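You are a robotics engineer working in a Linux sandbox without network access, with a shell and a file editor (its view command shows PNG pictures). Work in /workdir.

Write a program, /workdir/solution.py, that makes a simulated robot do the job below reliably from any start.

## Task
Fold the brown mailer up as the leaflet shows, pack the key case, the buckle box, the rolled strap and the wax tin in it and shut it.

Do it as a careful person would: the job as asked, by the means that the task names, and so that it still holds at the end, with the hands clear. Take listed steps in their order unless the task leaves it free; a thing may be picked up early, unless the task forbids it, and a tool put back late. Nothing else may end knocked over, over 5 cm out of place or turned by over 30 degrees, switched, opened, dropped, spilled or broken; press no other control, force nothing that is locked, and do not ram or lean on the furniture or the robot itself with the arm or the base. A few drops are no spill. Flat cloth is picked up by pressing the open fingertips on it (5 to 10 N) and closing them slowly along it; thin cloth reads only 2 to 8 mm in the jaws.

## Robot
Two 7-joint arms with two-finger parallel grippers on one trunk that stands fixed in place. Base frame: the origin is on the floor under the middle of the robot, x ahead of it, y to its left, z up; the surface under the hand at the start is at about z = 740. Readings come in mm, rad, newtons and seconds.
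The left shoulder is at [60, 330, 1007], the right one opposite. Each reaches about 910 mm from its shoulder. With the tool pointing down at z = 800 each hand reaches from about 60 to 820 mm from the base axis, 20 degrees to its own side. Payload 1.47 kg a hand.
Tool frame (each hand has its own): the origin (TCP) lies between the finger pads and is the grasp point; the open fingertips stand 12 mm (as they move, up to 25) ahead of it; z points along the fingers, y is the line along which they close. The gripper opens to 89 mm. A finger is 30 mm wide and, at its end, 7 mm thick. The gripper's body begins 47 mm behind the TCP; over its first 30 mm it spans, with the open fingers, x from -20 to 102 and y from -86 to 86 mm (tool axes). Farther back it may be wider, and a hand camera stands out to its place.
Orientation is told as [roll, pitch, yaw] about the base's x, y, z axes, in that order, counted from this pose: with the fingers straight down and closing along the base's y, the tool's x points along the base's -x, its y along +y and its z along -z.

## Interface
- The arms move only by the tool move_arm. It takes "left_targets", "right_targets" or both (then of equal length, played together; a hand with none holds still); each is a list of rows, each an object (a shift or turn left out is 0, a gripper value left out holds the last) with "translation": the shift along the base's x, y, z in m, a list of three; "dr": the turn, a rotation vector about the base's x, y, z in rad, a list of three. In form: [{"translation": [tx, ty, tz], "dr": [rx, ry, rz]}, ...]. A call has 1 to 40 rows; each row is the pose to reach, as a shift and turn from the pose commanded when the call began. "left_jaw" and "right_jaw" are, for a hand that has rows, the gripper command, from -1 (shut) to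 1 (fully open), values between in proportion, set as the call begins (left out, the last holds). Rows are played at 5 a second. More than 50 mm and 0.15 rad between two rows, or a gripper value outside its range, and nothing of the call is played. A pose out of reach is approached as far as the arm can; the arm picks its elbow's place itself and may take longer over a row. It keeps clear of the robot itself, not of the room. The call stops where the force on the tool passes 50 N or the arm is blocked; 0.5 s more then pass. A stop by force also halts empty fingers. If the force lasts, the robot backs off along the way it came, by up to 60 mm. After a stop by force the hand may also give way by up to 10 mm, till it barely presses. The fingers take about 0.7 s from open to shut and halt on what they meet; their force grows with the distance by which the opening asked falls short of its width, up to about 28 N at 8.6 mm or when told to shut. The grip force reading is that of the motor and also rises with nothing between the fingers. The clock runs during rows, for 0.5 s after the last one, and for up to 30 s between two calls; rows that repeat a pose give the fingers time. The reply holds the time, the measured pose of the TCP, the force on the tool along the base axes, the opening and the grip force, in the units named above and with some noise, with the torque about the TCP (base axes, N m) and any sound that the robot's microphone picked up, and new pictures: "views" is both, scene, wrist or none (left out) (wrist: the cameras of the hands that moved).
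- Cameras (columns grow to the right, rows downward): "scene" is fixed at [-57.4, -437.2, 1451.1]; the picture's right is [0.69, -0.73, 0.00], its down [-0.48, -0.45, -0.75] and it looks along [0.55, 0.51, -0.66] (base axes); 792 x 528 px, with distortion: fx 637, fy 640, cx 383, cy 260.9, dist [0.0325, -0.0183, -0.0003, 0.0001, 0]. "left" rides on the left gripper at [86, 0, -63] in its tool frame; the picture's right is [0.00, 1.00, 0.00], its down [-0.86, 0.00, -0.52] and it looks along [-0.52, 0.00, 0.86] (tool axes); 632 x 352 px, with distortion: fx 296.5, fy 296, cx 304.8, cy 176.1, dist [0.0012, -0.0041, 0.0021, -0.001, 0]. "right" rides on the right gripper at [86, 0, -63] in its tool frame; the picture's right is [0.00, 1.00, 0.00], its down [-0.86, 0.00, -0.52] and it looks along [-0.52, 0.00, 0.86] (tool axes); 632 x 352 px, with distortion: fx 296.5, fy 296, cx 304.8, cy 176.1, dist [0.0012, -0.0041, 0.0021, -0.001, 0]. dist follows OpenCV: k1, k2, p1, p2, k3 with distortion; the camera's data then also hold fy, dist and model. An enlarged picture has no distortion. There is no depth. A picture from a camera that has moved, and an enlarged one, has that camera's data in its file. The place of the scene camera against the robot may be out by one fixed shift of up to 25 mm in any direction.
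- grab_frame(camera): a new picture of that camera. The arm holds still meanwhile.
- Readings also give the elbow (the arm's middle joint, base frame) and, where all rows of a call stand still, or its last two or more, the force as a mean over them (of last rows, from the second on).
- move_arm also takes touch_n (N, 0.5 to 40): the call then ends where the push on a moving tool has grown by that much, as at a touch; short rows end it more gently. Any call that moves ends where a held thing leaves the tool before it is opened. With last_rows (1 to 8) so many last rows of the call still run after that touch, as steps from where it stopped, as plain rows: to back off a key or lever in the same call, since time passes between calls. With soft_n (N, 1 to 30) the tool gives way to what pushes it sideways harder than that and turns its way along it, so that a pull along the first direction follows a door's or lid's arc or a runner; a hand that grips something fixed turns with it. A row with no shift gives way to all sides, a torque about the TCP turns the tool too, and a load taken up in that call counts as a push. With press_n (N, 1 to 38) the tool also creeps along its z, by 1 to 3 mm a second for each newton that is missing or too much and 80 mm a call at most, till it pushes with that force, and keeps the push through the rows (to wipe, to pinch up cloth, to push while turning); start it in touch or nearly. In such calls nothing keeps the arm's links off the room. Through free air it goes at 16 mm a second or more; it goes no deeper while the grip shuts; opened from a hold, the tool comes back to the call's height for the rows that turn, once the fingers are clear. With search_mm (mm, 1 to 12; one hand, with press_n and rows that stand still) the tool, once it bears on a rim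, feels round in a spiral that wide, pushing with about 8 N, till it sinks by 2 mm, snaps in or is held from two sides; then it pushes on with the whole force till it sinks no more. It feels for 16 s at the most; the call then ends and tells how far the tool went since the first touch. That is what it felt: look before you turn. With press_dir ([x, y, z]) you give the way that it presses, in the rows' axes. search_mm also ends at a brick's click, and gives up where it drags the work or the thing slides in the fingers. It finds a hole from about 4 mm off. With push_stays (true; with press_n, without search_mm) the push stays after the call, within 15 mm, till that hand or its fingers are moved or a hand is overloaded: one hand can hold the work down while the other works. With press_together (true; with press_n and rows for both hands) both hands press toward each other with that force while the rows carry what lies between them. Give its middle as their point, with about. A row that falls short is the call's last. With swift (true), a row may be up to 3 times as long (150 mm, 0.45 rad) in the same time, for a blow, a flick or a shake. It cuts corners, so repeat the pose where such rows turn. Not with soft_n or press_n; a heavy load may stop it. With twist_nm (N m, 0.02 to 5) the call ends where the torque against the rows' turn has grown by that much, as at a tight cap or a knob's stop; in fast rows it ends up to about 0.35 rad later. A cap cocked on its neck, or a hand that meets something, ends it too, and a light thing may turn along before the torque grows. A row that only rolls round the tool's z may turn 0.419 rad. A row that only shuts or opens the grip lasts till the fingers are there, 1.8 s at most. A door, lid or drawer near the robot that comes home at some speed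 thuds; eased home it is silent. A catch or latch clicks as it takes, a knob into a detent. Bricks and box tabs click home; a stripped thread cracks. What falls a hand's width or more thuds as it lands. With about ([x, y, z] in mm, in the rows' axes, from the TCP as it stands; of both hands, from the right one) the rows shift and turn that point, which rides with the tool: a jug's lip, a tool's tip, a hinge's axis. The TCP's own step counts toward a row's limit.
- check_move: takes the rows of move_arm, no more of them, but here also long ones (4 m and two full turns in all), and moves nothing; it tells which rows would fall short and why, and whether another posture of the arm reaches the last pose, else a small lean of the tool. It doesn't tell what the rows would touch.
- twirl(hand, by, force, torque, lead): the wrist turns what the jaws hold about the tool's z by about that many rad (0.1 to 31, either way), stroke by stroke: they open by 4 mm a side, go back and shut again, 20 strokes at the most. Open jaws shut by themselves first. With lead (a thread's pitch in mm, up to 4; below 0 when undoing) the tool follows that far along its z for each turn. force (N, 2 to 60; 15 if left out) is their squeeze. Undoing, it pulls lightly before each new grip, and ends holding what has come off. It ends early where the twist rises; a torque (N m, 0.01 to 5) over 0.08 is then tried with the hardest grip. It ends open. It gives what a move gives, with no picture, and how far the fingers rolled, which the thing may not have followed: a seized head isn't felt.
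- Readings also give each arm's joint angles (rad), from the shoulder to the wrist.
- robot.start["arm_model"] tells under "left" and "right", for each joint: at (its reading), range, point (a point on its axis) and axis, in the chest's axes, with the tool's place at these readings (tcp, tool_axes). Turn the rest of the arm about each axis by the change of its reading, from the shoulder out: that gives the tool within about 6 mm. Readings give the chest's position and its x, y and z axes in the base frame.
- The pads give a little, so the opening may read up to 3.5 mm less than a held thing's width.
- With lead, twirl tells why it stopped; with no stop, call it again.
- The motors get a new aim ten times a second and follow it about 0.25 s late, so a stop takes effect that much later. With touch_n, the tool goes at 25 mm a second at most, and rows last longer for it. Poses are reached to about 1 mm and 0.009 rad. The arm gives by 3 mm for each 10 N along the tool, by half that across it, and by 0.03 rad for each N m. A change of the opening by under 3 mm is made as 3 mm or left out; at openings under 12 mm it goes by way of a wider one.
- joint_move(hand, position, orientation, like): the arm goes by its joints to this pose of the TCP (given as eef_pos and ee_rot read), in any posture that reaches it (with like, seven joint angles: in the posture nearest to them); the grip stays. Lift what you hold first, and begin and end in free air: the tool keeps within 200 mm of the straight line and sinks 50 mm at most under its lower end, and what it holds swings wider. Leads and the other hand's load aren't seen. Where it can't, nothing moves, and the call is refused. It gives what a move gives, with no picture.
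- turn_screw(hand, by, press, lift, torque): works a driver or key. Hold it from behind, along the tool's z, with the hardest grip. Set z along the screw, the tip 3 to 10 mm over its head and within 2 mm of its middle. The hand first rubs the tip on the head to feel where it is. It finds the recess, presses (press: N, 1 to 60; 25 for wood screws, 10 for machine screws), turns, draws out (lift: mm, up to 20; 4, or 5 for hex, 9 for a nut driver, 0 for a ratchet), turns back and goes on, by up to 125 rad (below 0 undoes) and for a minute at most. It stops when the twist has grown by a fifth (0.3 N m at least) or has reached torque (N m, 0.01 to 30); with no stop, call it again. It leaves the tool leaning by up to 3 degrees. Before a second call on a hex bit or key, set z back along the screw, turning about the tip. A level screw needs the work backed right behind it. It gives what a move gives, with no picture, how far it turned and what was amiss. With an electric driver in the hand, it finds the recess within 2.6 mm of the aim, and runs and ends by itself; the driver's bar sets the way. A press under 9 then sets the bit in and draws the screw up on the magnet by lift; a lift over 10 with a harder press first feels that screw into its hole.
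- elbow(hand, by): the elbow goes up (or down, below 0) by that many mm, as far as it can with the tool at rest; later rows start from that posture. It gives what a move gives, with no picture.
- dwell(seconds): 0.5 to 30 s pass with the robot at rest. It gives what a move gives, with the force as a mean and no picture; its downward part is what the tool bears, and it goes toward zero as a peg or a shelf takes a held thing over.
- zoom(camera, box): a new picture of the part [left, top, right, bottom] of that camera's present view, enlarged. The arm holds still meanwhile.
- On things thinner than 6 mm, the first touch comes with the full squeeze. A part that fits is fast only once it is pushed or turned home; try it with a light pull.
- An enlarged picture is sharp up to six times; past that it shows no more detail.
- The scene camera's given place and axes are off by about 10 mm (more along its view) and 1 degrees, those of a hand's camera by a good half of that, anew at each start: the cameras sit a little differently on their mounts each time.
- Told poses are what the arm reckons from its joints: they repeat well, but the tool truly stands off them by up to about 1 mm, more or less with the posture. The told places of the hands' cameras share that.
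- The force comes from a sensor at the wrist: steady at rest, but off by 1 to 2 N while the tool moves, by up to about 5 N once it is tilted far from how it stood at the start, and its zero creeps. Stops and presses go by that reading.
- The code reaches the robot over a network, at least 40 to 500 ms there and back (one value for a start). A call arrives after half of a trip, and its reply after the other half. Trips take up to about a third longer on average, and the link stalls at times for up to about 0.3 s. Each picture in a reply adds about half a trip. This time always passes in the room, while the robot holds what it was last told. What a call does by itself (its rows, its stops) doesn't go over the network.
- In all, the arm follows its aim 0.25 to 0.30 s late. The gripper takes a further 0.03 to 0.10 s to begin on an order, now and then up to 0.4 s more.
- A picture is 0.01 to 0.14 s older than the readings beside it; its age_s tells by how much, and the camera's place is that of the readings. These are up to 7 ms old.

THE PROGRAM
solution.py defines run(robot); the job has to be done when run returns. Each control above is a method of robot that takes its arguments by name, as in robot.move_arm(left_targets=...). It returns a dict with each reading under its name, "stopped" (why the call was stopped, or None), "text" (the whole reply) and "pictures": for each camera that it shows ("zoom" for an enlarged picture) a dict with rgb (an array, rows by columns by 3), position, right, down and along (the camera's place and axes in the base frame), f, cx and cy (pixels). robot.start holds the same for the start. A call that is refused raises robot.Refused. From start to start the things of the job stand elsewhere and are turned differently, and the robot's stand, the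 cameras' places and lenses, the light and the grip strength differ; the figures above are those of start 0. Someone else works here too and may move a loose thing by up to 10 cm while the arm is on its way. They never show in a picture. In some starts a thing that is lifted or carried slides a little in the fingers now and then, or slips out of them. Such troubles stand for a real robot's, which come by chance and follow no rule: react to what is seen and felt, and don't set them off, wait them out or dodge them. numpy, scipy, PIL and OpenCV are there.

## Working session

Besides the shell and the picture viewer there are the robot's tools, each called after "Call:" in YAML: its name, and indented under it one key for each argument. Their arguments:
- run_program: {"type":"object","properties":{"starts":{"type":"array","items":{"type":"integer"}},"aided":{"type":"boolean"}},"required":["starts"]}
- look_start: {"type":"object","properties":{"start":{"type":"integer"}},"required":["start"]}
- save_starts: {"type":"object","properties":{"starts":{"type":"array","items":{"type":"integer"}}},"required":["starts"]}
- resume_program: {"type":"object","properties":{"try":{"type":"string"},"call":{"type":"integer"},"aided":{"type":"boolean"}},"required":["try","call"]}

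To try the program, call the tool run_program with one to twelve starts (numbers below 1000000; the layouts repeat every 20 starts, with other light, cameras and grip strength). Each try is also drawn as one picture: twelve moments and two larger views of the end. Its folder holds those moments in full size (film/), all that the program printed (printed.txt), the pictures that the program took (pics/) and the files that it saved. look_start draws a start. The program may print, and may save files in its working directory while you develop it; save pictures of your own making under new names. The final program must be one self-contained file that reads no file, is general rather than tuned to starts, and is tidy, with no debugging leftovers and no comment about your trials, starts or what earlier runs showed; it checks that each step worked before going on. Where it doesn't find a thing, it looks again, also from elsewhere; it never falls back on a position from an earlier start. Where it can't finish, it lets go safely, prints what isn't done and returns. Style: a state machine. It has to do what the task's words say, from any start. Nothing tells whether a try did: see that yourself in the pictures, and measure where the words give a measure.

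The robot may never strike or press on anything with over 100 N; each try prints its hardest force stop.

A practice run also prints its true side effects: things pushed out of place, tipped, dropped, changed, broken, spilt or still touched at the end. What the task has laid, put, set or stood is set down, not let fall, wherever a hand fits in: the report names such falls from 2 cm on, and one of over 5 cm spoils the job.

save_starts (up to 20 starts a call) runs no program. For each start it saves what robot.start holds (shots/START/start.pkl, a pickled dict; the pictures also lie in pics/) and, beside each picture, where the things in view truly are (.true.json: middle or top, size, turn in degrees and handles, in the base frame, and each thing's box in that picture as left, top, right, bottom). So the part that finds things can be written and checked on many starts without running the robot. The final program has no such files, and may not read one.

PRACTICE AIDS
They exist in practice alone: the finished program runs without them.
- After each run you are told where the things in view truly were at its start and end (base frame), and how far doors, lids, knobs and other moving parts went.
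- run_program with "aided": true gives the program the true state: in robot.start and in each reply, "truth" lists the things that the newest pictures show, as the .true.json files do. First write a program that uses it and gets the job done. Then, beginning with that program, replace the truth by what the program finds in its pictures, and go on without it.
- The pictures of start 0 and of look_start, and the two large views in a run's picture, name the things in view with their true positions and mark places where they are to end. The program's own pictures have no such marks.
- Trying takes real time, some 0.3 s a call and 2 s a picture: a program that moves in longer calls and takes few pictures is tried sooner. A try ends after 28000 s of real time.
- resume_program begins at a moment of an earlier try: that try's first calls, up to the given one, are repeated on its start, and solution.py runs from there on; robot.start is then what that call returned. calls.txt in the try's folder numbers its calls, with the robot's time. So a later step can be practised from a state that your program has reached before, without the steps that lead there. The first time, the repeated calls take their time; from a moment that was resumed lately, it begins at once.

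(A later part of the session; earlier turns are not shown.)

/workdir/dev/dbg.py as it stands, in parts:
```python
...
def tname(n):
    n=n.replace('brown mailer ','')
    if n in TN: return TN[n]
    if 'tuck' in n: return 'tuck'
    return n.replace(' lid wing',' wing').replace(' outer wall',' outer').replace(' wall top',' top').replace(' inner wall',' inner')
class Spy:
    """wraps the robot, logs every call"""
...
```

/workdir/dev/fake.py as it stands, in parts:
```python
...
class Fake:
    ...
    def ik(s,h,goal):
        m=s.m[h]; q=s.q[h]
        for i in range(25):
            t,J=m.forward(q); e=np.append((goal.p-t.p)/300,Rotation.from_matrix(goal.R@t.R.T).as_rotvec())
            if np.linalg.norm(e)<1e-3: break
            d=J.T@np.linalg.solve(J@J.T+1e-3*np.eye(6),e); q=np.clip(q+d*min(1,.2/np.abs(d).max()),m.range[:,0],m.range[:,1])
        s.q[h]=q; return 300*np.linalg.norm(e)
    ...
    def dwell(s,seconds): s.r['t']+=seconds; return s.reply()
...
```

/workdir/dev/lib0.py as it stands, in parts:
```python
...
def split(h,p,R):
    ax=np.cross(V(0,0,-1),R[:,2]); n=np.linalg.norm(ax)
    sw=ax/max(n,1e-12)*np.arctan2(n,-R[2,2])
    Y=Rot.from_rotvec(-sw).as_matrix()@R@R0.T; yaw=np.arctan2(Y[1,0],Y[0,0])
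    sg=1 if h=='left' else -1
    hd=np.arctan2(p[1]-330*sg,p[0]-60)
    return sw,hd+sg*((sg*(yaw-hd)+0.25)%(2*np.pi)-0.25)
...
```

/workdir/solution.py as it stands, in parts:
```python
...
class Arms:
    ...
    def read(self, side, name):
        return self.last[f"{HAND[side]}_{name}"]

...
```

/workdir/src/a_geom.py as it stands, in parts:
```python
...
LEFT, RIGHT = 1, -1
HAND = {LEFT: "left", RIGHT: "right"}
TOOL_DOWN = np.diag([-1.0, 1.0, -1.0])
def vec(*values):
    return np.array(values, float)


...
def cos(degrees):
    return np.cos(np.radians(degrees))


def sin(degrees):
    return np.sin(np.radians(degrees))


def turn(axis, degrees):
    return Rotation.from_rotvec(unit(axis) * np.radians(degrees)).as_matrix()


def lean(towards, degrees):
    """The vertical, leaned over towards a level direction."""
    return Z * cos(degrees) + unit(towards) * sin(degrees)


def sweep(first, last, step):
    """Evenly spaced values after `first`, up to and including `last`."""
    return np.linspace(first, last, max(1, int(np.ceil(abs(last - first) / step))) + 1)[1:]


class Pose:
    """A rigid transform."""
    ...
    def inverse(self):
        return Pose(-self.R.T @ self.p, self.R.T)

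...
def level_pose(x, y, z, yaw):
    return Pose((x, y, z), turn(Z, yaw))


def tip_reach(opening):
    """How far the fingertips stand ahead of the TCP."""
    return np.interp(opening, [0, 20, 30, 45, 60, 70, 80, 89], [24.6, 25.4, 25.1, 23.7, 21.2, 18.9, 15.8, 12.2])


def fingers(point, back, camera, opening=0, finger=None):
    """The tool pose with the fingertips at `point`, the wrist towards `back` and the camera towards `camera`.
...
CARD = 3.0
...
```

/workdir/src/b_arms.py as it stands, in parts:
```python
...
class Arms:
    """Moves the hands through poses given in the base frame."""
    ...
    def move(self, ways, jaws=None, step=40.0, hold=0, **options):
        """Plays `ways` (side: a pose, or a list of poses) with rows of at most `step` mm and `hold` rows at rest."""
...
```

```bash
cd /workdir; cat src/b_arms.py; cat dev/dbg.py; cat dev/mk.sh
```

```text
# ---------------------------------------------------------------- the arms


class Trouble(Exception):
    """A step did not work."""


def swing_and_twist(side, pose):
    """A tool's attitude as its lean from the vertical and its yaw, counted the way that the wrist can turn."""
    axis = np.cross(-Z, pose.R[:, 2])
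    size = np.linalg.norm(axis)
    swing = axis / max(size, 1e-12) * np.arctan2(size, -pose.R[2, 2])
    rest = Rotation.from_rotvec(-swing).as_matrix() @ pose.R @ TOOL_DOWN
    wrist = pose.p - 250 * pose.R[:, 2]
    heading = np.arctan2(wrist[1] - 330 * side, wrist[0] - 60)
    twist = side * (np.arctan2(rest[1, 0], rest[0, 0]) - heading)
    return swing, heading + side * ((twist + 0.1) % (2 * np.pi) - 0.1)


class ArmModel:
    """One arm's kinematics, used to ask for a posture with the elbow upright."""

    def __init__(self, start, side):
        model = start["arm_model"][HAND[side]]
        chest = Pose(start["chest position"], np.array(start["chest axes"], float).T)
        self.at, self.range = np.array(model["at"]), np.array(model["range"])
        self.points, self.axes = chest(model["point"]), np.array(model["axis"]) @ chest.R.T
        self.axes /= np.linalg.norm(self.axes, axis=1)[:, None]
        self.tool = chest @ Pose(model["tcp"], Rotation.from_matrix(np.array(model["tool_axes"]).T).as_matrix())

    def forward(self, joints):
        """The tool's pose and its Jacobian (lengths in units of 300 mm)."""
        moved, points, axes = Pose(), [], []
        turns = Rotation.from_rotvec(self.axes * (joints - self.at)[:, None]).as_matrix()
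        for point, axis, R in zip(self.points, self.axes, turns):
            points.append(moved(point))
            axes.append(moved.R @ axis)
            moved = moved @ Pose(point - R @ point, R)
        tool = moved @ self.tool
        return tool, np.hstack([np.cross(axes, tool.p - np.array(points)) / 300, axes]).T

    def solve(self, goal, joints):
        for count in range(60):
            tool, J = self.forward(joints)
            error = np.append((goal.p - tool.p) / 300, Rotation.from_matrix(goal.R @ tool.R.T).as_rotvec())
            inverse = J.T @ np.linalg.inv(J @ J.T + 1e-4 * np.eye(6))
            change = inverse @ error
            if count < 50:
                change -= (np.eye(7) - inverse @ J) @ (joints * vec(0, 0, 0.7, 0, 0.2, 0, 0))
            joints = np.clip(joints + change * min(1, 0.4 / (np.abs(change).max() + 1e-9)),
                             self.range[:, 0] + 0.05, self.range[:, 1] - 0.05)
        return joints, 300 * np.linalg.norm(error)

    def upright(self, goal):
        found = [self.solve(goal, vec(0.6, 0.1, 0, 1.6, 0, 1.3, roll)) for roll in (-2, 0, 2)]
        return min(found, key=lambda f: f[1] + abs(f[0][2]) + abs(f[0][4]))[0]


class Arms:
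    """Moves the hands through poses given in the base frame."""

    ROWS = 40

    def __init__(self, robot):
        self.robot = robot
        self.last = robot.start
        self.aim = {side: self.pose(side) for side in HAND}
        self.model = {side: ArmModel(robot.start, side) for side in HAND}

    def read(self, side, name):
        return self.last[f"{HAND[side]}_{name}"]

    def pose(self, side):
        return Pose(self.read(side, "eef_pos"), Rotation.from_euler("xyz", self.read(side, "ee_rot")).as_matrix()
                    @ TOOL_DOWN)

    def force(self, side):
        return np.array(self.last.get(f"{HAND[side]}_mean force", self.read(side, "force")), float)

    def opening(self, side):
        return self.read(side, "gripper_width")

    def settle(self, side):
        """Takes the measured pose for the commanded one; right where the hand bears no load."""
        self.aim[side] = self.pose(side)

    def dwell(self, seconds):
        self.last = self.robot.dwell(seconds=seconds)

    def swing_to(self, side, pose):
        """Goes to a pose in free air by the joints, ending with the elbow upright."""
        self.last = self.robot.joint_move(
            hand=HAND[side], position=pose.p.tolist(), like=self.model[side].upright(pose).tolist(),
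            orientation=Rotation.from_matrix(pose.R @ TOOL_DOWN).as_euler("xyz").tolist())
        self.settle(side)

    def move(self, ways, jaws=None, step=40.0, hold=0, **options):
        """Plays `ways` (side: a pose, or a list of poses) with rows of at most `step` mm and `hold` rows at rest."""
        ways = {side: way if isinstance(way, list) else [way] for side, way in ways.items()}
        rows = {side: [] for side in ways}
        at = {side: self.aim[side] for side in ways}
        for leg in range(max(map(len, ways.values()))):
            goal = {side: way[min(leg, len(way) - 1)] for side, way in ways.items()}
            ends = {side: swing_and_twist(side, at[side]) + swing_and_twist(side, goal[side]) for side in ways}
            count = 1
            for side, (swing0, twist0, swing1, twist1) in ends.items():
                angle = np.hypot(np.linalg.norm(swing1 - swing0), twist1 - twist0)
                length = np.linalg.norm(goal[side].p - at[side].p)
                count = max(count, int(np.ceil(max(length / step, angle / 0.135) - 1e-6)))
            for side, (swing0, twist0, swing1, twist1) in ends.items():
                for part in np.arange(1, count + 1) / count:
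                    R = (Rotation.from_rotvec(swing0 + (swing1 - swing0) * part)
                         * Rotation.from_rotvec(Z * (twist0 + (twist1 - twist0) * part))).as_matrix() @ TOOL_DOWN
                    rows[side].append(Pose(at[side].p + (goal[side].p - at[side].p) * part, R))
            at = goal
        for side in ways:
            rows[side] += [at[side]] * hold
        for first in range(0, len(rows[side]), self.ROWS):
            self.play({side: way[first:first + self.ROWS] for side, way in rows.items()}, jaws or {}, options)
            if self.last["stopped"]:
                break

    def play(self, rows, jaws, options):
        call = dict(options)
        for side, way in rows.items():
            start = self.aim[side]
            call[HAND[side] + "_targets"] = [
                {"translation": ((pose.p - start.p) / 1000).tolist(),
                 "dr": Rotation.from_matrix(pose.R @ start.R.T).as_rotvec().tolist()} for pose in way]
            if side in jaws:
                call[HAND[side] + "_jaw"] = float(np.clip(jaws[side] / 44.5 - 1, -1, 1))
        self.last = self.robot.move_arm(**call)
        for side, way in rows.items():
            self.aim[side] = way[-1]
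            short = f"{HAND[side]} hand out of reach" in self.last["text"]
            if self.last["stopped"] or (short and np.linalg.norm(self.pose(side).p - way[-1].p) > 2):
                self.settle(side)


# ---- development aids
import pickle
from PIL import Image
np.set_printoptions(precision=1, suppress=True, linewidth=200)
TN={'front wall':'front','back wall':'back','lid':'lid'}
def tname(n):
    n=n.replace('brown mailer ','')
    if n in TN: return TN[n]
    if 'tuck' in n: return 'tuck'
    return n.replace(' lid wing',' wing').replace(' outer wall',' outer').replace(' wall top',' top').replace(' inner wall',' inner')
class Spy:
    """wraps the robot, logs every call"""
    def __init__(s,robot):
        s.r=robot; s.start=robot.start; s.Refused=robot.Refused; s.log=[]; s.ang={}; s.box=None; s.things={}; s.n=0; s.tag=''; s.quiet=False; s.short=0
        s.note(robot.start,'start')
    def note(s,r,what):
        for t in r.get('truth',[]):
            if t['name']=='brown mailer': s.box=t
            elif 'now' in t: s.ang[tname(t['name'])]=t['now']
            else: s.things[t['name']]=t
        if 'left_eef_pos' not in r: return
        e={k:v for k,v in r.items() if k not in('pictures','truth','arm_model')}; e.update(ang=dict(s.ang),box=s.box,things=dict(s.things),n=s.n,tag=s.tag,what=what)
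        s.log.append(e); pickle.dump(s.log,open('log.pkl','wb'))
        M=turn(Z,s.box['yaw']+90) if s.box else np.eye(3)
        f=lambda h:' '.join('%.0f'%v for v in np.array(r.get(h+'_mean force',r[h+'_force']))@M)
        prev=s.log[-2]['ang'] if len(s.log)>1 else {}
        ch=' '.join(f"{''.join(w[0] for w in k.split()).upper() if ' ' in k else k}={v:.0f}" for k,v in s.ang.items() if abs(v-prev.get(k,0))>1.5)
        bx=f"({s.box['centre'][0]:.0f},{s.box['centre'][1]:.0f},{s.box['centre'][2]-741.5:.0f}) {s.box['yaw']+90:.0f}/{s.box['tilt']}" if s.box else ''
        ex=[l for l in r['text'].split('\n') if any(k in l for k in('out of reach','sound','heard','click','thud'))]
        if any('out of reach' in e for e in ex): s.short+=1
        if not s.quiet or ex or r.get('stopped'):
            print(f"{s.n} t{r['t']:.0f} {s.tag} L[{f('left')}]w{r['left_gripper_width']:.0f} R[{f('right')}]w{r['right_gripper_width']:.0f} {bx} {ch}",*(['STOP',r['stopped'][:110]] if r.get('stopped') else []),*[e.replace('out of reach, approached as far as the arm can','SHORT')[:150] for e in ex])
    def frame(s,guess=None):
        if guess is not None and hasattr(s.r,'fake'): return guess
        return level_pose(s.box['centre'][0],s.box['centre'][1],740,s.box['yaw']+90)
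    def __getattr__(s,name):
        f=getattr(s.r,name)
        def g(**k):
            if s.short>=2: raise RuntimeError('short twice')
            r=f(**k); s.n+=1
            if name in('zoom','grab_frame'):
                q=s.quiet; s.quiet=True; s.note(r,name); s.quiet=q
                for c,p in r['pictures'].items():
                    pickle.dump(dict(p,box=s.box,ang=dict(s.ang),things=dict(s.things)),open(f'p{s.n:03d}_{c}.pkl','wb'))
            elif name!='check_move': s.note(r,name)
            return r
        return g
#!/bin/bash
cd /workdir; cat src/a_geom.py src/b_arms.py dev/dbg.py "$@" > solution.py
```

```bash
cd /workdir; cat dev/t5.py; echo ------; cat dev/t6.py; echo -----; cat dev/fake.py; echo ----; cat dev/view.py
```

```text
def run(robot):
    robot=Spy(robot); A=Arms(robot); F=robot.frame()
    def tag(t): robot.tag=t
    up=Z*1.0
    # drag
    G=level_pose(425,232,740,8)
    tag('drag')
    way=1 if F.yaw>G.yaw else -1
    def foot(s,gap,z): return fingers(vec(s*way*(65+15.5+gap),s*(159.5+7+gap),z),Z,X)
    for s in HAND: A.swing_to(s,F@foot(s,8,200))
    A.move({s:F@foot(s,8,15) for s in HAND},jaws={LEFT:0,RIGHT:0})
    A.move({s:[F@foot(s,8,-1.5),F@foot(s,0.5,-1.5)] for s in HAND},step=5,hold=1)
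    mid=[level_pose(*(F.p+(G.p-F.p)*f),F.yaw+(G.yaw-F.yaw)*f) for f in sweep(0,1,0.1)]
    A.move({s:[m@foot(s,0.5,-1.5) for m in mid] for s in HAND},step=15,hold=1)
    A.move({s:[G@foot(s,6,2),G@foot(s,6,60)] for s in HAND},step=20)
    F=robot.frame(G)
    for s in HAND: A.settle(s)
    # front wall
    tag('FW')
    hold=fingers(vec(15,10,CARD),lean(vec(1,0.8,0),33),vec(1,0.8,0))
    W=30; y=-30
    def pad(x,z,tilt=0,back=4): return F@fingers(vec(x,y,z),turn(X,tilt)@lean(-X,back),-Y,W,-X)
    A.move({LEFT:F@hold+Z*60,RIGHT:pad(-134,60)},jaws={RIGHT:W})
    A.move({LEFT:F@hold+Z*14,RIGHT:pad(-134,12)})
    A.move({LEFT:F@hold+Z*14},hold=8,press_n=24,press_dir=[0,0,-1])
    A.move({RIGHT:pad(-134,-3)},step=6)
    A.move({RIGHT:pad(-134,-3)},hold=8,press_n=12,press_dir=F.R[:,0].tolist())
    A.aim[RIGHT]=pad(-126,-3)
    def edge(a,drop=0): return pad(-64-62*cos(a),62*sin(a)-drop)
    A.move({RIGHT:[edge(a) for a in sweep(0,36,2)]},step=2.5,press_n=12,press_dir=F.R[:,0].tolist())
    A.move({RIGHT:[edge(a,np.interp(a,[50,85],[0,14])) for a in sweep(36,85,4)]},hold=2)
    A.settle(RIGHT)
    def face(a): return pad(-64-48*cos(a)-1.5*sin(a),1.5+48*sin(a)-1.5*cos(a),np.interp(a,[90,140],[0,25]))
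    for a0,a1 in((90,120),(120,140),(140,155)):
        A.move({RIGHT:[face(a) for a in sweep(a0,a1,5)]},hold=2)
    A.dwell(6)
    A.move({RIGHT:[face(a) for a in sweep(155,75,8)]+[face(75)+Z*40]},hold=2)
------
def run(robot):
    robot=Spy(robot); A=Arms(robot); F=robot.frame()
    def tag(t): robot.tag=t
    tag('FW')
    hold=fingers(vec(15,15,CARD),lean(vec(1,0.8,0),33),vec(1,0.8,0))
    W=50; y=-30
    def pad(x,z,tilt=0,back=5): return F@fingers(vec(x,y,z),turn(X,tilt)@lean(-X,back),-Y,W,-X)
    A.move({LEFT:F@hold+Z*60,RIGHT:pad(-134,60)},jaws={RIGHT:W})
    A.move({LEFT:F@hold+Z*14,RIGHT:pad(-134,12)})
    A.move({LEFT:[F@hold+Z*4,F@hold+Z*-10-F.R[:,0]*11],RIGHT:[pad(-134,6),pad(-134,-2)]},step=4,hold=2)
    A.move({RIGHT:pad(-114,-2)},step=4,hold=2)
    A.aim[RIGHT]=pad(-126,-2)
    def edge(a,drop=0): return pad(-64-62*cos(a),62*sin(a)-drop)
    A.move({RIGHT:[edge(a) for a in sweep(0,36,2)]},step=2.5,press_n=12,press_dir=F.R[:,0].tolist())
    if robot.ang['front']<15 and not hasattr(robot.r,'fake'): return
    A.move({RIGHT:[edge(a,np.interp(a,[50,85],[0,14])) for a in sweep(36,85,4)]},hold=2)
    A.settle(RIGHT); F=robot.frame()
    def face(a): return pad(-64-48*cos(a)-1.5*sin(a),1.5+48*sin(a)-1.5*cos(a),np.interp(a,[90,140],[0,25]))
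    for a0,a1 in((90,120),(120,140),(140,155)):
        A.move({RIGHT:[face(a) for a in sweep(a0,a1,5)]},hold=2)
    A.dwell(6)
    A.move({RIGHT:[face(a) for a in sweep(155,75,8)]+[face(75)+Z*40]},hold=2)
-----
import sys,pickle,json,glob,os
G={}; exec(open('/workdir/solution.py').read(),G); globals().update({k:v for k,v in G.items() if k[:2]!='__'})
class Fake:
    fake=True
    class Refused(Exception): pass
    def __init__(s,n,log=None):
        s.start=pickle.load(open(f'/workdir/shots/{n}/start.pkl','rb')); D={}
        for f in glob.glob(f'/workdir/shots/{n}/pics/*.true.json'):
            for t in json.load(open(f))['things']: D[t['name']]=t
        s.start['truth']=list(D.values()); s.r=dict(s.start); s.r.pop('pictures')
        if log:
            e=log; s.r.update({k:v for k,v in e.items() if k in s.r}); s.r['truth']=[e['box']]+list(e['things'].values())+[dict(name=k,now=v) for k,v in e['ang'].items()]
        s.m={h:ArmModel(s.start,h) for h in HAND}; s.q={h:np.array(s.r[HAND[h]+'_joint angles']) for h in HAND}
        s.start.update(s.r); s.cmd={h:Pose(s.r[HAND[h]+'_eef_pos'],Rotation.from_euler('xyz',s.r[HAND[h]+'_ee_rot']).as_matrix()@TOOL_DOWN) for h in HAND}; s.trace=[]
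    def reply(s,text=''):
        for h in HAND:
            n=HAND[h]; s.r[n+'_eef_pos']=s.cmd[h].p.tolist(); s.r[n+'_ee_rot']=Rotation.from_matrix(s.cmd[h].R@TOOL_DOWN).as_euler('xyz').tolist(); s.r[n+'_joint angles']=s.q[h].tolist()
        s.r['text']=text; return dict(s.r)
    def ik(s,h,goal):
        m=s.m[h]; q=s.q[h]
        for i in range(25):
            t,J=m.forward(q); e=np.append((goal.p-t.p)/300,Rotation.from_matrix(goal.R@t.R.T).as_rotvec())
            if np.linalg.norm(e)<1e-3: break
            d=J.T@np.linalg.solve(J@J.T+1e-3*np.eye(6),e); q=np.clip(q+d*min(1,.2/np.abs(d).max()),m.range[:,0],m.range[:,1])
        s.q[h]=q; return 300*np.linalg.norm(e)
    def move_arm(s,**k):
        text=''
        for h in HAND:
            rows=k.get(HAND[h]+'_targets')
            if not rows: continue
            assert len(rows)<=40; p0=s.cmd[h]; prev=p0; n=len(rows)
            if HAND[h]+'_jaw' in k: s.r[HAND[h]+'_gripper_width']=(k[HAND[h]+'_jaw']+1)*44.5
            for i,r in enumerate(rows):
                g=Pose(p0.p+1000*np.array(r['translation']),Rotation.from_rotvec(r['dr']).as_matrix()@p0.R)
                assert np.linalg.norm(g.p-prev.p)<=50 and Rotation.from_matrix(g.R@prev.R.T).magnitude()<=.15,(i,g.p-prev.p,Rotation.from_matrix(g.R@prev.R.T).magnitude()); prev=g
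                e=s.ik(h,g); s.trace.append((h,s.q[h].copy()))
                if e>3 and not text: text=f"{HAND[h]} hand out of reach row {i} by {e:.0f} q={np.round(s.q[h],2).tolist()}"
            s.cmd[h]=prev
        s.r['t']+=n*.2+.7
        return s.reply(text)
    def joint_move(s,hand,position,orientation,like):
        h=LEFT if hand=='left' else RIGHT; s.q[h]=np.array(like); s.cmd[h]=Pose(position,Rotation.from_euler('xyz',orientation).as_matrix()@TOOL_DOWN); e=s.ik(h,s.cmd[h]); s.r['t']+=6
        return s.reply(f'{hand} hand out of reach {e:.0f}' if e>3 else '')
    def dwell(s,seconds): s.r['t']+=seconds; return s.reply()
    def zoom(s,**k): return dict(s.reply(),pictures={})
    grab_frame=zoom
if __name__=='__main__':
    log=None
    if len(sys.argv)>3: log={e['n']:e for e in pickle.load(open(sorted(glob.glob('/workdir/runs/%s*'%sys.argv[2]))[-1]+'/log.pkl','rb'))}[int(sys.argv[3])]
    os.makedirs('/workdir/fake',exist_ok=True); os.chdir('/workdir/fake')
    f=Fake(int(sys.argv[1]),log)
    oi=Spy.__init__
    def ni(s,r): oi(s,r); s.quiet=True; s.short=-5
    Spy.__init__=ni
    G['run'](f)
    for h in HAND:
        Q=np.array([q for k,q in f.trace if k==h])
        if len(Q): print(HAND[h],'min',np.round(Q.min(0),1).tolist(),'max',np.round(Q.max(0),1).tolist())
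    print('t',round(f.r['t']))
----
import sys,glob,pickle
exec(open('/workdir/src/a_geom.py').read()); exec(open('/workdir/dev/dbg.py').read())
def boxmesh(lo,hi,T=Pose()):
    c=np.array([[x,y,z] for x in(lo[0],hi[0]) for y in(lo[1],hi[1]) for z in(lo[2],hi[2])],float)
    return [T(c[list(f)]) for f in((0,1,3,2),(4,6,7,5),(0,4,5,1),(2,3,7,6),(0,2,6,4),(1,5,7,3))]
def bar(a,b,hx,hy):
    z=unit(b-a); y=unit(np.cross(z,X)) if abs(z[0])<.9 else Y; x=np.cross(y,z)
    return (vec(-hx,-hy,0),vec(hx,hy,np.linalg.norm(b-a)),Pose(a,np.column_stack([x,y,z])))
def handboxes(w):
    t=tip_reach(w); B={}
    ky=np.interp(w,[0,30,60,89],[46,62,74,80]); kz=np.interp(w,[0,30,60,89],[-52,-57,-65,-78])
    for s in(1,-1):
        f=lambda a,b:(min(s*a,s*b),max(s*a,s*b))
        y=f(w/2,w/2+7); B['plate%d'%s]=(vec(-15.5,y[0],t-42),vec(15.5,y[1],t),Pose())
        y=f(w/2+7,w/2+13); B['rib%d'%s]=(vec(-8.5,y[0],t-46),vec(8.5,y[1],t-8),Pose())
        B['link%d'%s]=bar(vec(0,s*(w/2+9),t-46),vec(0,s*ky,kz),9,8)
        B['knuck%d'%s]=bar(vec(0,s*ky,kz+5),vec(0,s*35,-88),9,8)
        B['inlink%d'%s]=bar(vec(0,s*(w/2+9),t-46),vec(0,s*20,-72),17,7)
    B['palm']=(vec(-22,-30,-80),vec(22,30,-50),Pose())
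    B['body']=(vec(-37,-48,-150),vec(37,48,-80),Pose())
    B['blackbox']=(vec(-60,-25,-140),vec(-30,25,-80),Pose())
    B['camera']=bar(vec(86,0,-63),vec(99,0,-85),21,21)
    B['bracket']=bar(vec(90,0,-85),vec(35,0,-125),10,10)
    B['wrist']=(vec(-42,-42,-300),vec(42,42,-150),Pose())
    return B
def panelpts(name,ang,d=4):
    o=np.array(PANELS[name][3],float); lo=o.min(0); hi=o.max(0)
    G=np.stack(np.meshgrid(np.arange(lo[0],hi[0],d),np.arange(lo[1],hi[1],d)),-1).reshape(-1,2)
    G=G[[cv2.pointPolygonTest(o.astype(np.float32),tuple(map(float,g)),False)>=0 for g in G]]
    E=np.concatenate([np.linspace(a,b,int(np.linalg.norm(b-a)/2)+2) for a,b in zip(o,np.roll(o,-1,0))])
    P=np.concatenate([G,E]); return np.c_[P,np.full(len(P),1.5)]
_pp={}
def sdf(P,b):
    q=b[2].inverse()(P); d=np.abs(q-(b[0]+b[1])/2)-(b[1]-b[0])/2
    return np.linalg.norm(np.maximum(d,0),axis=1)+np.minimum(d.max(1),0)
def near(T,w,ang,lim=8):
    out=[]; B=handboxes(w); Ti=T.inverse()
    for n in PANELS:
        if n not in _pp: _pp[n]=panelpts(n,ang)
        P=(Ti@folded(n,ang))(_pp[n]); ds={k:sdf(P,b).min()-1.5 for k,b in B.items()}
        for k,d in ds.items():
            if d<lim: out.append((round(d,1),k,n))
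    for k,b in B.items():
        z=min(f[:,2].min() for f in boxmesh(b[0],b[1],T@b[2]))
        if z<lim: out.append((round(z,1),k,'table'))
    return sorted(out)
def handgap(T1,w1,T2,w2):
    best=(1e9,)
    for k,b in handboxes(w1).items():
        g=np.stack(np.meshgrid(*[np.linspace(b[0][i],b[1][i],5) for i in range(3)]),-1).reshape(-1,3); P=(T2.inverse()@T1@b[2])(g)
        for k2,b2 in handboxes(w2).items(): best=min(best,(round(sdf(P,b2).min(),1),k,k2))
    return best
def render(ang,hands,views=('front','side','top'),S=420,s=1.0,at=(0,0,80),floor=Pose(),items=()):
    F=[]
    for n,(p,_,_,o) in PANELS.items():
        T=floor@folded(n,ang); o=np.array(o,float); col=(200,160,110) if 'ear' not in n else (225,140,80)
        if 'inner' in n or 'top' in n: col=(215,195,110)
        for z in(0,3): F.append((T(np.c_[o,np.full(len(o),z)]),col))
        for a,b in zip(o,np.roll(o,-1,0)): F.append((T([[*a,0],[*b,0],[*b,3],[*a,3]]),(120,90,50)))
    for T,w,col in hands:
        for k,b in handboxes(w).items(): F+=[(f,col) for f in boxmesh(b[0],b[1],T@b[2])]
    for T,sz in items: F+=[(f,(220,60,60)) for f in boxmesh(-sz/2,sz/2,T)]
    out=[]
    for v in views:
        r,u={'front':(-Y,Z),'side':(X,Z),'top':(-Y,X),'iso':(unit(vec(.6,-.8,0)),unit(vec(.45,.34,.8))),'iso2':(unit(vec(-.6,-.8,0)),unit(vec(.45,-.34,.8)))}[v]; u=unit(u-(u@r)*r); d=np.cross(u,r)
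        im=np.full((S,S,3),245,np.uint8); zb=np.full((S,S),1e9)
        for P,col in F:
            q=P-np.array(at,float); uv=np.c_[S/2+s*q@r,S/2-s*q@u]; dep=q@d
            n=np.cross(P-P.mean(0),np.roll(P,-1,0)-P.mean(0)).sum(0); n/=np.linalg.norm(n)+1e-9
            if abs(n@d)<1e-3: continue
            x0,y0=np.clip(np.floor(uv.min(0)).astype(int),0,S); x1,y1=np.clip(np.ceil(uv.max(0)).astype(int)+1,0,S)
            if x1<=x0 or y1<=y0: continue
            m=np.zeros((y1-y0,x1-x0),np.uint8); pp=np.round((uv-[x0,y0])*8).astype(np.int32); cv2.fillPoly(m,[pp],1,shift=3); cv2.polylines(m,[pp],True,2,shift=3)
            yy,xx=np.mgrid[y0:y1,x0:x1]; z=dep[0]-((xx-uv[0,0])/s*(n@r)-(yy-uv[0,1])/s*(n@u))/(n@d); z=np.clip(z,dep.min(),dep.max())
            k=(m>0)&(z<zb[y0:y1,x0:x1]); zb[y0:y1,x0:x1][k]=z[k]; sh=.65+.35*abs(n@unit(vec(.3,.5,.8)))
            im[y0:y1,x0:x1][k]=np.array(col)*sh; im[y0:y1,x0:x1][k&(m==2)]=np.array(col)*.45
        if v in('front','side'): y=int(S/2+s*at[2]); cv2.line(im,(0,y),(S,y),(0,120,0),1)
        cv2.putText(im,v,(4,S-6),0,.4,(0,0,0),1); out.append(im)
    return np.hstack(out)
def state(e):
    b=e['box']; F=level_pose(b['centre'][0],b['centre'][1],740,b['yaw']+90); H=[]
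    for h,col in(('left',(110,140,230)),('right',(120,200,130))):
        T=F.inverse()@Pose(e[h+'_eef_pos'],Rotation.from_euler('xyz',e[h+'_ee_rot']).as_matrix()@TOOL_DOWN); H.append((T,e[h+'_gripper_width'],col))
    return F,H
if __name__=='__main__':
    a=sys.argv[1:]; kw={}
    while a and '=' in a[0]: k,v=a.pop(0).split('='); kw[k]=eval(v) if k!='views' else v.split(',')
    run=sorted(glob.glob('/workdir/runs/%s*'%(kw.pop('run',''))))[-1]; log={e['n']:e for e in pickle.load(open(run+'/log.pkl','rb'))}
    ims=[]
    for n in map(int,a):
        e=log[n]; F,H=state(e)
        print(n,e['tag'],{k:v for k,v in e['ang'].items() if abs(v)>1})
        for h,(T,w,c) in zip('LR',H): print('  ',h,'tip',T(vec(0,0,tip_reach(w))),[(float(d),k,p) for d,k,p in near(T,w,e['ang'],4)][:7])
        print('   gap',handgap(*H[0][:2],*H[1][:2]))
        it=[(F.inverse()@level_pose(*t['centre'],t['yaw']),np.array(t['size'])) for k,t in e['things'].items() if 'size' in t and 'centre' in t and len(t['size'])==3]
        im=render(e['ang'],H,items=it,**kw); cv2.putText(im,f"{n} {e['tag']}",(4,14),0,.5,(200,0,0),1); ims.append(im)
    per=max(1,1400//ims[0].shape[1])
    while len(ims)%per: ims.append(ims[0]*0)
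    Image.fromarray(np.vstack([np.hstack(ims[i:i+per]) for i in range(0,len(ims),per)])).save('/workdir/pics/v.png')
```

View /workdir/start0/pics/000_scene.png

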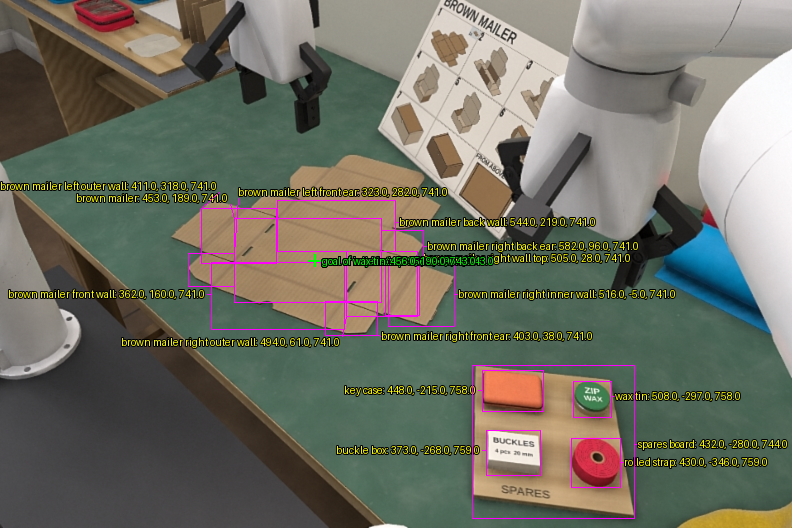

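```bash
cd /workdir; cat runs/026_start11/printed.txt; echo; cat runs/018_start2/printed.txt | cut -c1-220 | head -40; cat runs/018_start2/calls.txt | cut -c1-200 | head -30; ls runs/018_start2 runs/026_start11 pics
```

```text
0 t16  L[-0 -0 0]w0 R[-0 -0 -0]w0 (426,232,0) 7/0 
1 t19 FW L[-0 -1 -0]w0 R[0 0 0]w50 (426,232,0) 7/0 
2 t20 FW L[-0 -0 0]w0 R[-0 -0 0]w50 (426,232,0) 7/0 
3 t22 FW L[2 1 37]w0 R[-0 0 0]w50 (426,232,-0) 7/0 
4 t25 FW L[3 2 36]w0 R[-15 -6 6]w53 (426,232,-0) 7/0 
5 t26 FW L[-1 -0 2]w0 R[-1 -1 0]w50 (428,232,-0) 7/0  STOP stopped in row 4 (right hand): the held thing left the tool; the commanded pose is now the measured one
6 t30 FW L[-1 -0 4]w0 R[-0 -0 0]w50 (428,232,-0) 8/0 
7 t32 FW L[-1 -0 4]w0 R[-0 0 -0]w50 (428,232,-0) 8/0 
8 t34 FW L[-1 -0 4]w0 R[-0 0 0]w50 (428,232,-0) 8/0 
9 t35 FW L[-1 -0 3]w0 R[-0 -0 0]w50 (428,232,-0) 8/0 
10 t42 FW L[-1 -0 4]w0 R[-0 -0 0]w50 (428,232,-0) 8/0 
11 t45 FW L[-1 -0 3]w0 R[-0 0 0]w50 (428,232,-0) 8/0 

[2] t=10 pre: L [-0.2  0.2 -0.5] R [-0.2  0.2  0.1] [426.0, 134.0, 741.0] yaw -71.0 tilt 0 | FW=0 BW=-0 RFE=-0 ROW=0 RBE=0 LOW=0 RWT=0 LFE=-0 LBE=0 LID=0 []
[3] t=13 hold: L [ 1.3  0.8 16.6] R [-0.1  0.1  0. ] [426.0, 134.0, 741.0] yaw -71.0 tilt 0 | FW=0 BW=0 RFE=0 ROW=0 RBE=0 LOW=0 RWT=-0 LFE=0 LBE=0 LID=-0 []
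4 --down [-1.  -1.8  5.6] FW 0.0 tan -5.60 rad 1.03 [426.0, 134.0, 741.0] 0 [-130.5  -27.5    0.2] [ 1.2  0.8 17.1]
5 in [-13.7  -2.   11. ] FW 0.0 tan -11.00 rad 13.71 [427.0, 134.0, 741.0] 0 [-124.1  -26.1   -0.4] [ 2.2  0.4 16.1]
6 4 [-9.5  0.3  0. ] FW 1.8 tan 0.30 rad 9.50 [428.0, 135.0, 741.0] 0 [-123.2  -26.4    1.8] [ 3.   0.4 16.2]
7 12 [-9.9 -0.2 -0.7] FW 8.2 tan 2.14 rad 9.70 [431.0, 136.0, 741.0] 0 [-119.1  -26.9    9. ] [ 3.9  0.5 15.4]
8 20 [-11.7  -0.4  -1.4] FW 15.7 tan 4.54 rad 10.83 [433.0, 136.0, 741.0] 0 [-115.4  -27.1   17. ] [ 5.3 -0.  14.7]
9 28 [-10.8   0.   -0.1] FW 24.2 tan 4.53 rad 9.80 [433.0, 136.0, 741.0] 0 [-112.1  -26.8   25.7] [ 5.4  0.  14.5]
10 36 [-11.4  -0.9   2.2] FW 33.4 tan 4.43 rad 10.75 [433.0, 136.0, 741.0] 0 [-107.1  -27.    34.4] [ 5.6  0.1 14.4]
11 44 [-11.2  -0.7   1.5] FW 40.0 tan 6.06 rad 9.52 [433.0, 136.0, 741.0] 0 [-102.8  -26.8   40.4] [ 5.7 -0.1 14.8]
t: 30.2
left_eef_pos: [443.3, 122.7, 771.0]
left_ee_rot: [0.01, -0.421, -2.81]
left_force: [5.4, 1.8, 14.8]
left_mean force: [5.48, 1.87, 14.77]
left_moment: [0.0, -0.09, 0.01]
left_gripper_width: 0.0
left_finger_force: 21.8
left_joint angles: [0.408, 0.435, -0.038, 2.063, 0.349, 0.998, 0.463]
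left_elbow: [218.0, 264.1, 1251.2]
right_eef_pos: [364.7, 85.0, 803.0]
right_ee_rot: [-0.049, 0.004, 1.915]
right_force: [-10.1, -3.9, 1.7]
right_mean force: [-10.37, -4.26, 1.48]
right_moment: [-0.21, 0.4, 0.14]
right_gripper_width: 61.6
right_finger_force: 4.3
right_joint angles: [0.724, 0.372, 0.227, 2.091, -0.183, 0.658, 2.306]
right_elbow: [167.9, -219.0, 1261.1]
right joints allow a turn about the tool's z of: [1.571, -5.934]
chest position: [-0.4, -0.1, 1007.0]
chest axes: [[1.0, 0.0, 0.0003], [0.0, 1.0, 0.0001], [-0.0003, -0.0001, 1.0]]
12 off [ 0.2  0.1 -0. ] FW 15.9 tan -0.03 rad -0.19 [432.0, 136.0, 741.0] 0 [-128.5  -27.3   44.9] [ 5.   0.1 15.2]
13 5 s [ 0.2  0.1 -0. ] FW 15.9 tan -0.03 rad -0.24 [432.0, 136.0, 741.0] 0 [-128.6  -27.3   45. ] [ 4.7  0.2 15.2]
1 7.6 s move_arm
2 10.3 s move_arm
3 13.1 s move_arm
4 14.8 s move_arm
5 17.4 s move_arm
6 19.3 s move_arm
7 21.5 s move_arm
8 23.7 s move_arm
9 25.8 s move_arm
10 28.0 s move_arm
11 30.2 s move_arm
12 33.9 s move_arm
13 39.6 s dwell
14 39.9 s zoom
pics:
grip.png
leaf.png
m0.png
m1.png
m2.png
m3.png
ortho.png
over.png

runs/018_start2:
calls.txt
film
film.png
pics
printed.txt
solution.py
z.pkl
z.png

runs/026_start11:
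calls.txt
film
film.png
log.pkl
printed.txt
solution.py
```

```bash
cd /workdir; cat > dev/tip.py <<'EOF'
import sys,glob,pickle
exec(open('/workdir/src/a_geom.py').read()); exec(open('/workdir/dev/dbg.py').read())
run=sorted(glob.glob('/workdir/runs/%s*'%sys.argv[1]))[-1]; log={e['n']:e for e in pickle.load(open(run+'/log.pkl','rb'))}
for n in map(int,sys.argv[3:]):
    e=log[n]; b=e['box']; F=level_pose(b['centre'][0],b['centre'][1],740,b['yaw']+90)
    for h in {'L':['left'],'R':['right'],'B':['left','right']}[sys.argv[2]]:
        T=F.inverse()@Pose(e[h+'_eef_pos'],Rotation.from_euler('xyz',e[h+'_ee_rot']).as_matrix()@TOOL_DOWN); w=e[h+'_gripper_width']
        print(n,h[0],'w',w,'ff',e[h+'_finger_force'],'tips',T(vec(0,w/2,tip_reach(w))),T(vec(0,-w/2,tip_reach(w))),'z',np.round(T.R[:,2],2).tolist(),'F',np.array(e[h+'_force'])@F.R,'M',np.round(np.array(e[h+'_moment'])@F.R,2).tolist())
EOF
python3 dev/tip.py 026 R 2 3 4 5; python3 dev/tip.py 024 R 8 9 10 11 12 ; sed -n '/^def run/,$p' runs/018_start2/solution.py; cat runs/024_start11/printed.txt | cut -c1-200
```

```text
2 r w 50.5 ff 0.0 tips [-134.4  -29.6   12.2] [-84.1 -29.6  16.8] z [0.09, 0.0, -1.0] F [-0.2 -0.1  0. ] M [0.02, -0.02, 0.0]
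3 r w 50.5 ff 0.1 tips [-133.9  -30.    -1.7] [-83.6 -30.1   2.9] z [0.09, 0.0, -1.0] F [-0.1 -0.1  0.1] M [0.01, -0.02, 0.0]
4 r w 53.3 ff 8.6 tips [-126.5  -29.9   -1.2] [-73.3 -29.3   2.7] z [0.07, -0.01, -1.0] F [-15.4  -5.8   6.1] M [-0.16, 0.24, -0.04]
5 r w 49.6 ff 0.4 tips [-126.6  -30.    -0.5] [-77.2 -29.5   3.1] z [0.07, -0.01, -1.0] F [-0.6 -0.5  0.1] M [0.06, -0.07, 0.0]
8 r w 30.1 ff 0.1 tips [-134.1  -31.8   12.4] [-104.   -31.3   14.6] z [0.07, 0.0, -1.0] F [-0.1 -0.1  0.2] M [0.03, -0.01, 0.01]
9 r w 30.1 ff 0.1 tips [-134.6  -32.2   12.4] [-104.6  -31.7   14.6] z [0.07, 0.0, -1.0] F [-0.1 -0.2  0.1] M [0.04, -0.01, 0.0]
10 r w 30.1 ff 0.6 tips [-133.2  -32.     0.1] [-103.1  -31.7    2.4] z [0.08, 0.0, -1.0] F [-0.7 -2.9  5.1] M [-0.11, -0.14, -0.05]
11 r w 32.5 ff 4.4 tips [-127.7  -31.5   -1.3] [-95.3 -30.9   0.7] z [0.06, -0.0, -1.0] F [-10.5  -3.2   5.8] M [-0.09, 0.2, -0.08]
12 r w 30.1 ff 0.1 tips [-126.3  -30.4    4. ] [-96.2 -30.3   5.7] z [0.06, -0.0, -1.0] F [-0.1 -0.3  0.2] M [0.04, -0.03, 0.0]
def run(robot):
    b=Bot(robot); T=truth(robot.start)
    c=V(*T['brown mailer']['centre'][:2],740); M=b.M=rz(T['brown mailer']['yaw']+90)
    def P(tip,R,off=(0,0,24.6)): R=M@R; return (c+M@V(*tip)-R@V(*off),R)
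    Rh=ry(25)@rz(180)@R0
    Rl=ry(-4)@rz(90)@R0   # camera to -Y ; tool y = -X
    W=60; o=(0,W/2,tipz(W)); Y=-27
    b.go(left=P((0,150,250),Rh),right=P((-133,Y-200,250),Rl,o),jaws={'right':W,'left':0})
    b.go(left=P((0,Y+10,20),Rh),right=P((-133,Y,15),Rl,o),hold=1); show(b,'pre')
    b.go(left=[P((0,Y+10,9),Rh),P((-5,Y+13,0),Rh)],step=3,hold=2); show(b,'hold')
    def sh(tag):
        r=b.last; t=truth(r); f=np.array(r.get('right_mean force',r['right_force']))@M; a=np.radians(t['front wall']['now'])
        p,R=b.meas('right'); tip=M.T@(p+R@V(*o)-c)
        print(b.n,tag,f,'FW',t['front wall']['now'],'tan %.2f rad %.2f'%(-f[0]*np.sin(a)-f[2]*np.cos(a),-f[0]*np.cos(a)+f[2]*np.sin(a)),t['brown mailer']['centre'],t['brown mailer']['tilt'],tip,np.array(r['left_force'])@M)
        return t['front wall']['now']
    zz=-3
    b.go(right=[P((-131,Y,12),Rl,o),P((-131,Y,zz),Rl,o)],step=6,hold=1); sh('--down')
    b.go(right=P((-116,Y,zz),Rl,o),step=3,hold=1); sh('in')
    def arc(a,r): return P((-64-r*np.cos(np.radians(a)),Y,r*np.sin(np.radians(a))),Rl,o)
    b.cmd['right']=P((-126,Y,zz),Rl,o)
    for a in (4,12,20,28,36,44):
        b.go(right=arc(a,62),step=2,hold=2,press_n=12,press_dir=M[:,0].tolist())
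        if sh(a)<(a-4)/3: print(b.last['text']); return
    print(b.last['text'])
    b.go(right=[arc(40,66),arc(30,74),arc(30,90)],step=3,hold=2); sh('off')
    b.last=robot.dwell(seconds=5); b.n+=1; sh('5 s')
    b.zoom('scene',[300,200,520,400],'z')
0 t0  L[0 0 0]w89 R[0 0 0]w89 (425,232,-0) -17/0 
1 t3 drag L[-0 -1 -0]w89 R[0 -0 0]w89 (425,232,-0) -17/0 
2 t8 drag L[-0 -0 0]w89 R[-0 -0 0]w89 (425,232,-0) -17/0 
3 t9 drag L[0 -1 -0]w0 R[0 0 0]w0 (425,232,-0) -17/0 
4 t12 drag L[-3 1 5]w0 R[1 -0 2]w0 (425,232,-0) -17/0 
5 t14 drag L[2 -0 5]w0 R[-2 -1 3]w0 (426,232,0) 7/0 
6 t16 drag L[-0 -0 0]w0 R[-0 -0 -0]w0 (426,232,0) 7/0 
7 t19 FW L[-1 -0 -1]w0 R[-0 0 -0]w30 (426,232,0) 7/0 
8 t20 FW L[-0 -0 0]w0 R[-0 -0 0]w30 (426,232,0) 7/0 
9 t22 FW L[-7 1 20]w0 R[-0 -0 0]w30 (426,232,-0) 7/0 
10 t24 FW L[-8 1 25]w0 R[-1 -3 5]w30 (426,232,-0) 7/0 
11 t26 FW L[-5 1 22]w0 R[-7 -2 5]w32 (430,233,-0) 7/0 
12 t28 FW L[-0 0 1]w0 R[-0 -0 0]w30 (434,233,-0) 8/0  STOP stopped in row 7 (right hand): the held thing left the tool; the commanded pose is now the measured one
13 t32 FW L[-0 -0 1]w0 R[-0 0 0]w30 (434,233,-0) 8/0 
14 t34 FW L[-0 -0 1]w0 R[-0 0 0]w30 (434,233,-0) 8/0 
15 t36 FW L[-0 -0 1]w0 R[-0 0 0]w30 (434,233,-0) 8/0 
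16 t37 FW L[-0 -0 1]w0 R[-0 0 0]w30 (434,233,-0) 8/0 
17 t44 FW L[-0 -0 1]w0 R[-0 0 0]w30 (434,233,-0) 8/0 
18 t47 FW L[-1 -0 1]w0 R[-0 -0 0]w30 (434,233,-0) 8/0 
```

```bash
cd /workdir; python3 - <<'EOF'
s=open('dev/dbg.py').read()
s=s.replace("s.quiet=False; s.short=0","s.quiet=False; s.short=0; s.cmd={}; s.want={}")
s=s.replace("e.update(ang=dict(s.ang),","e.update(cmd={h:(c.p,c.R) for h,c in s.cmd.items() if c is not None},ang=dict(s.ang),")
s=s.replace("""            r=f(**k); s.n+=1
""","""            if hasattr(s.r,'fake'): s.r.want=s.want; s.r.tag=s.tag
            r=f(**k); s.n+=1
            for h in('left','right'):
                if name=='move_arm' and h+'_targets' in k and s.cmd.get(h) is not None:
                    w=k[h+'_targets'][-1]; s.cmd[h]=None if 'press_n' in k or 'soft_n' in k else Pose(s.cmd[h].p+1000*np.array(w['translation']),Rotation.from_rotvec(w['dr']).as_matrix()@s.cmd[h].R)
                if h+'_eef_pos' in r and (r.get('stopped') or (np.linalg.norm(r[h+'_force'])<1.0 and (s.cmd.get(h) is None or name=='joint_move'))): s.cmd[h]=Pose(r[h+'_eef_pos'],Rotation.from_euler('xyz',r[h+'_ee_rot']).as_matrix()@TOOL_DOWN)
""")
s=s.replace("""    def frame(s,guess=None):
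        if guess is not None and hasattr(s.r,'fake'): return guess
""","""    def expect(s,**k):
        s.want=dict(s.want,**{n.replace('_',' '):v for n,v in k.items()})
    def angle(s,name):
        return s.want.get(name,0) if hasattr(s.r,'fake') else s.ang[name]
    def frame(s,guess=None):
        if guess is not None and hasattr(s.r,'fake'):
            s.box=dict(s.box,centre=[*guess.p[:2],741.5],yaw=guess.yaw-90); s.r.r['truth']=[s.box]; return guess
""")
open('dev/dbg.py','w').write(s)
s=open('dev/fake.py').read()
s=s.replace("""    def reply(s,text=''):
""","""    want={}; tag=''; had=None; snaps=[]
    def snap(s,part=1.0):
        if s.had is None: s.had={t['name']:t['now'] for t in s.start['truth'] if 'now' in t}; s.had={tname(k):v for k,v in s.had.items()}
        b=[t for t in s.r['truth'] if t['name']=='brown mailer'][0]; F=level_pose(b['centre'][0],b['centre'][1],740,b['yaw']+90).inverse()
        ang={k:v+(s.want.get(k,v)-v)*part for k,v in s.had.items()}
        if part==1.0: s.had=ang
        return ang,F
    def reply(s,text=''):
        ang,F=s.snap(); s.r['truth']=[t for t in s.r['truth'] if 'now' not in t]+[dict(name=k,now=v) for k,v in ang.items()]
""")
s=s.replace("""        text=''
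        for h in HAND:
            rows=k""","""        text=''; P={h:[s.cmd[h]] for h in HAND}; s.calls=getattr(s,'calls',0)+1
        for h in HAND:
            rows=k""")
s=s.replace("e=s.ik(h,g); s.trace","P[h].append(g); e=s.ik(h,g); s.trace")
s=s.replace("""        s.r['t']+=n*.2+.7
""","""        s.r['t']+=n*.2+.7
        for i in sorted(set(list(range(n,0,-max(1,n//5))))):
            ang,F=s.snap(i/n*0.99999); s.snaps.append((s.spy.n+1,s.tag,i,ang,[(F@P[h][min(i,len(P[h])-1)],s.r[HAND[h]+'_gripper_width']) for h in HAND]))
""")
s=s.replace("s.quiet=True; s.short=-5","s.quiet=True; s.short=-5; r.spy=s")
s+='''    if not os.environ.get('NOC'):
        V={'__name__':'v'}; exec(open('/workdir/dev/view.py').read(),V); worst={}; lim=float(os.environ.get('LIM',3))
        for n,tag,i,ang,H in f.snaps:
            W=worst.setdefault((n,tag),{})
            for nm,(T,w) in zip('LR',H):
                if T.p[2]<330:
                    for d,k,p in V['near'](T,w,ang,lim):
                        key=(nm,k.rstrip('-1'),p.replace('left','l').replace('right','r')); W[key]=min(W.get(key,(99,0)),(float(d),i))
            if np.linalg.norm(H[0][0].p-H[1][0].p)<350:
                g=V['handgap'](*H[0],*H[1])
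                if g[0]<15: key=('LR',g[1].rstrip('-1'),g[2].rstrip('-1')); W[key]=min(W.get(key,(99,0)),(float(g[0]),i))
        prev={}
        for (n,tag),W in worst.items():
            L=[f"{k[0]}.{k[1]}/{k[2]} {v[0]:.0f}@{v[1]}" for k,v in sorted(W.items(),key=lambda kv:kv[1]) if k[1]!='plate' or k[0]=='LR' or os.environ.get('PL') if k not in prev or abs(prev[k][0]-v[0])>.5]
            prev=W
            if L: print(n,tag,'; '.join(L[:7]))
'''
open('dev/fake.py','w').write(s)
s=open('dev/view.py').read()
s=s.replace("run=sorted(glob.glob('/workdir/runs/%s*'%(kw.pop('run',''))))[-1];","r=str(kw.pop('run','')); run='/workdir/fake' if r=='f' else sorted(glob.glob('/workdir/runs/%s*'%r))[-1];")
s=s.replace("kw[k]=eval(v) if k!='views' else v.split(',')","kw[k]=v if k=='run' else eval(v) if k!='views' else v.split(',')")
open('dev/view.py','w').write(s)
EOF
cat > dev/t7.py <<'EOF'
def run(robot):
    robot=Spy(robot); A=Arms(robot); F=robot.frame()
    def tag(t): robot.tag=t
    tag('BW')
    d=vec(-0.8,-0.6,0)
    hold=fingers(vec(-45,-10,CARD+5),lean(d,48),vec(-0.6,0.8,0))
    W=60
    def pad(a,r,drop=0,z=0):
        yaw=np.degrees(np.arctan(0.355*max(cos(a),0))); n=turn(Z,yaw)@X
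        p=vec(64+r*cos(a)+1.5*sin(a),116,1.5+r*sin(a)-1.5*cos(a)-drop+z)
        return F@fingers(p,turn(X,-np.interp(a,[20,70],[0,15]))@lean(n,6),turn(Z,yaw)@Y,W,n)
    A.move({LEFT:[A.aim[LEFT]+Z*40,pad(0,180,z=80)],RIGHT:[A.aim[RIGHT]+Z*40,F@hold+Z*80]},jaws={LEFT:W})
    A.move({LEFT:pad(0,180,z=10),RIGHT:F@hold+Z*10})
    A.move({LEFT:[pad(0,180,z=4),pad(0,180,z=-3.5)],RIGHT:[F@hold+Z*2,F@hold-Z*8]},step=4,hold=2)
    A.move({RIGHT:F@hold-Z*14},step=4,hold=2)
    A.move({LEFT:pad(0,164,z=-3.5)},step=4,hold=2)
    def arc(a): return pad(a,np.interp(a,[0,15,35,60,90],[164,165,172,172,150]),np.interp(a,[25,60,90],[0,18,0]))
    last=0
    for a in (3,8,15,25,40,60,90,110,130):
        robot.expect(back=a)
        A.move({LEFT:[arc(b) for b in sweep(last,a,0.75 if a<10 else 1.5 if a<30 else 3)]},hold=2); last=a
        if a>5 and robot.angle('back')<a/4: return
    A.dwell(8)
    robot.expect(back=60)
    A.move({LEFT:[arc(b) for b in sweep(130,60,5)]},hold=2)
    A.dwell(3)
EOF
dev/mk.sh dev/t7.py; time python3 dev/fake.py 11 024 6
```

```text
0 t16  L[-0 -0 0]w0 R[-0 -0 -0]w0 (426,232,0) 7/0 
left min [-0.4, -0.6, 0.0, 1.7, -0.0, 0.8, -0.1] max [-0.2, 0.7, 0.2, 2.9, 0.4, 1.1, 2.0]
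right min [0.6, 0.4, -0.6, 1.5, -2.5, -0.1, -0.1] max [1.4, 0.7, 0.3, 2.1, -0.1, 1.1, 1.2]
t 64
3 BW R.rib/floor -4@5; R.rib/table -4@5; R.rib/front -3@5
4 BW R.rib/table -10@2; R.rib/front -4@1; R.link/front 0@2; R.knuck/front 0@2
5 BW L.rib/l wing 1@4
8 BW L.rib/l wing 3@7
11 BW L.rib/l wing -2@7
12 BW L.rib/l wing -4@8
13 BW L.rib/l wing -2@7
real	0m12.147s
user	0m11.937s
sys	0m0.269s
```

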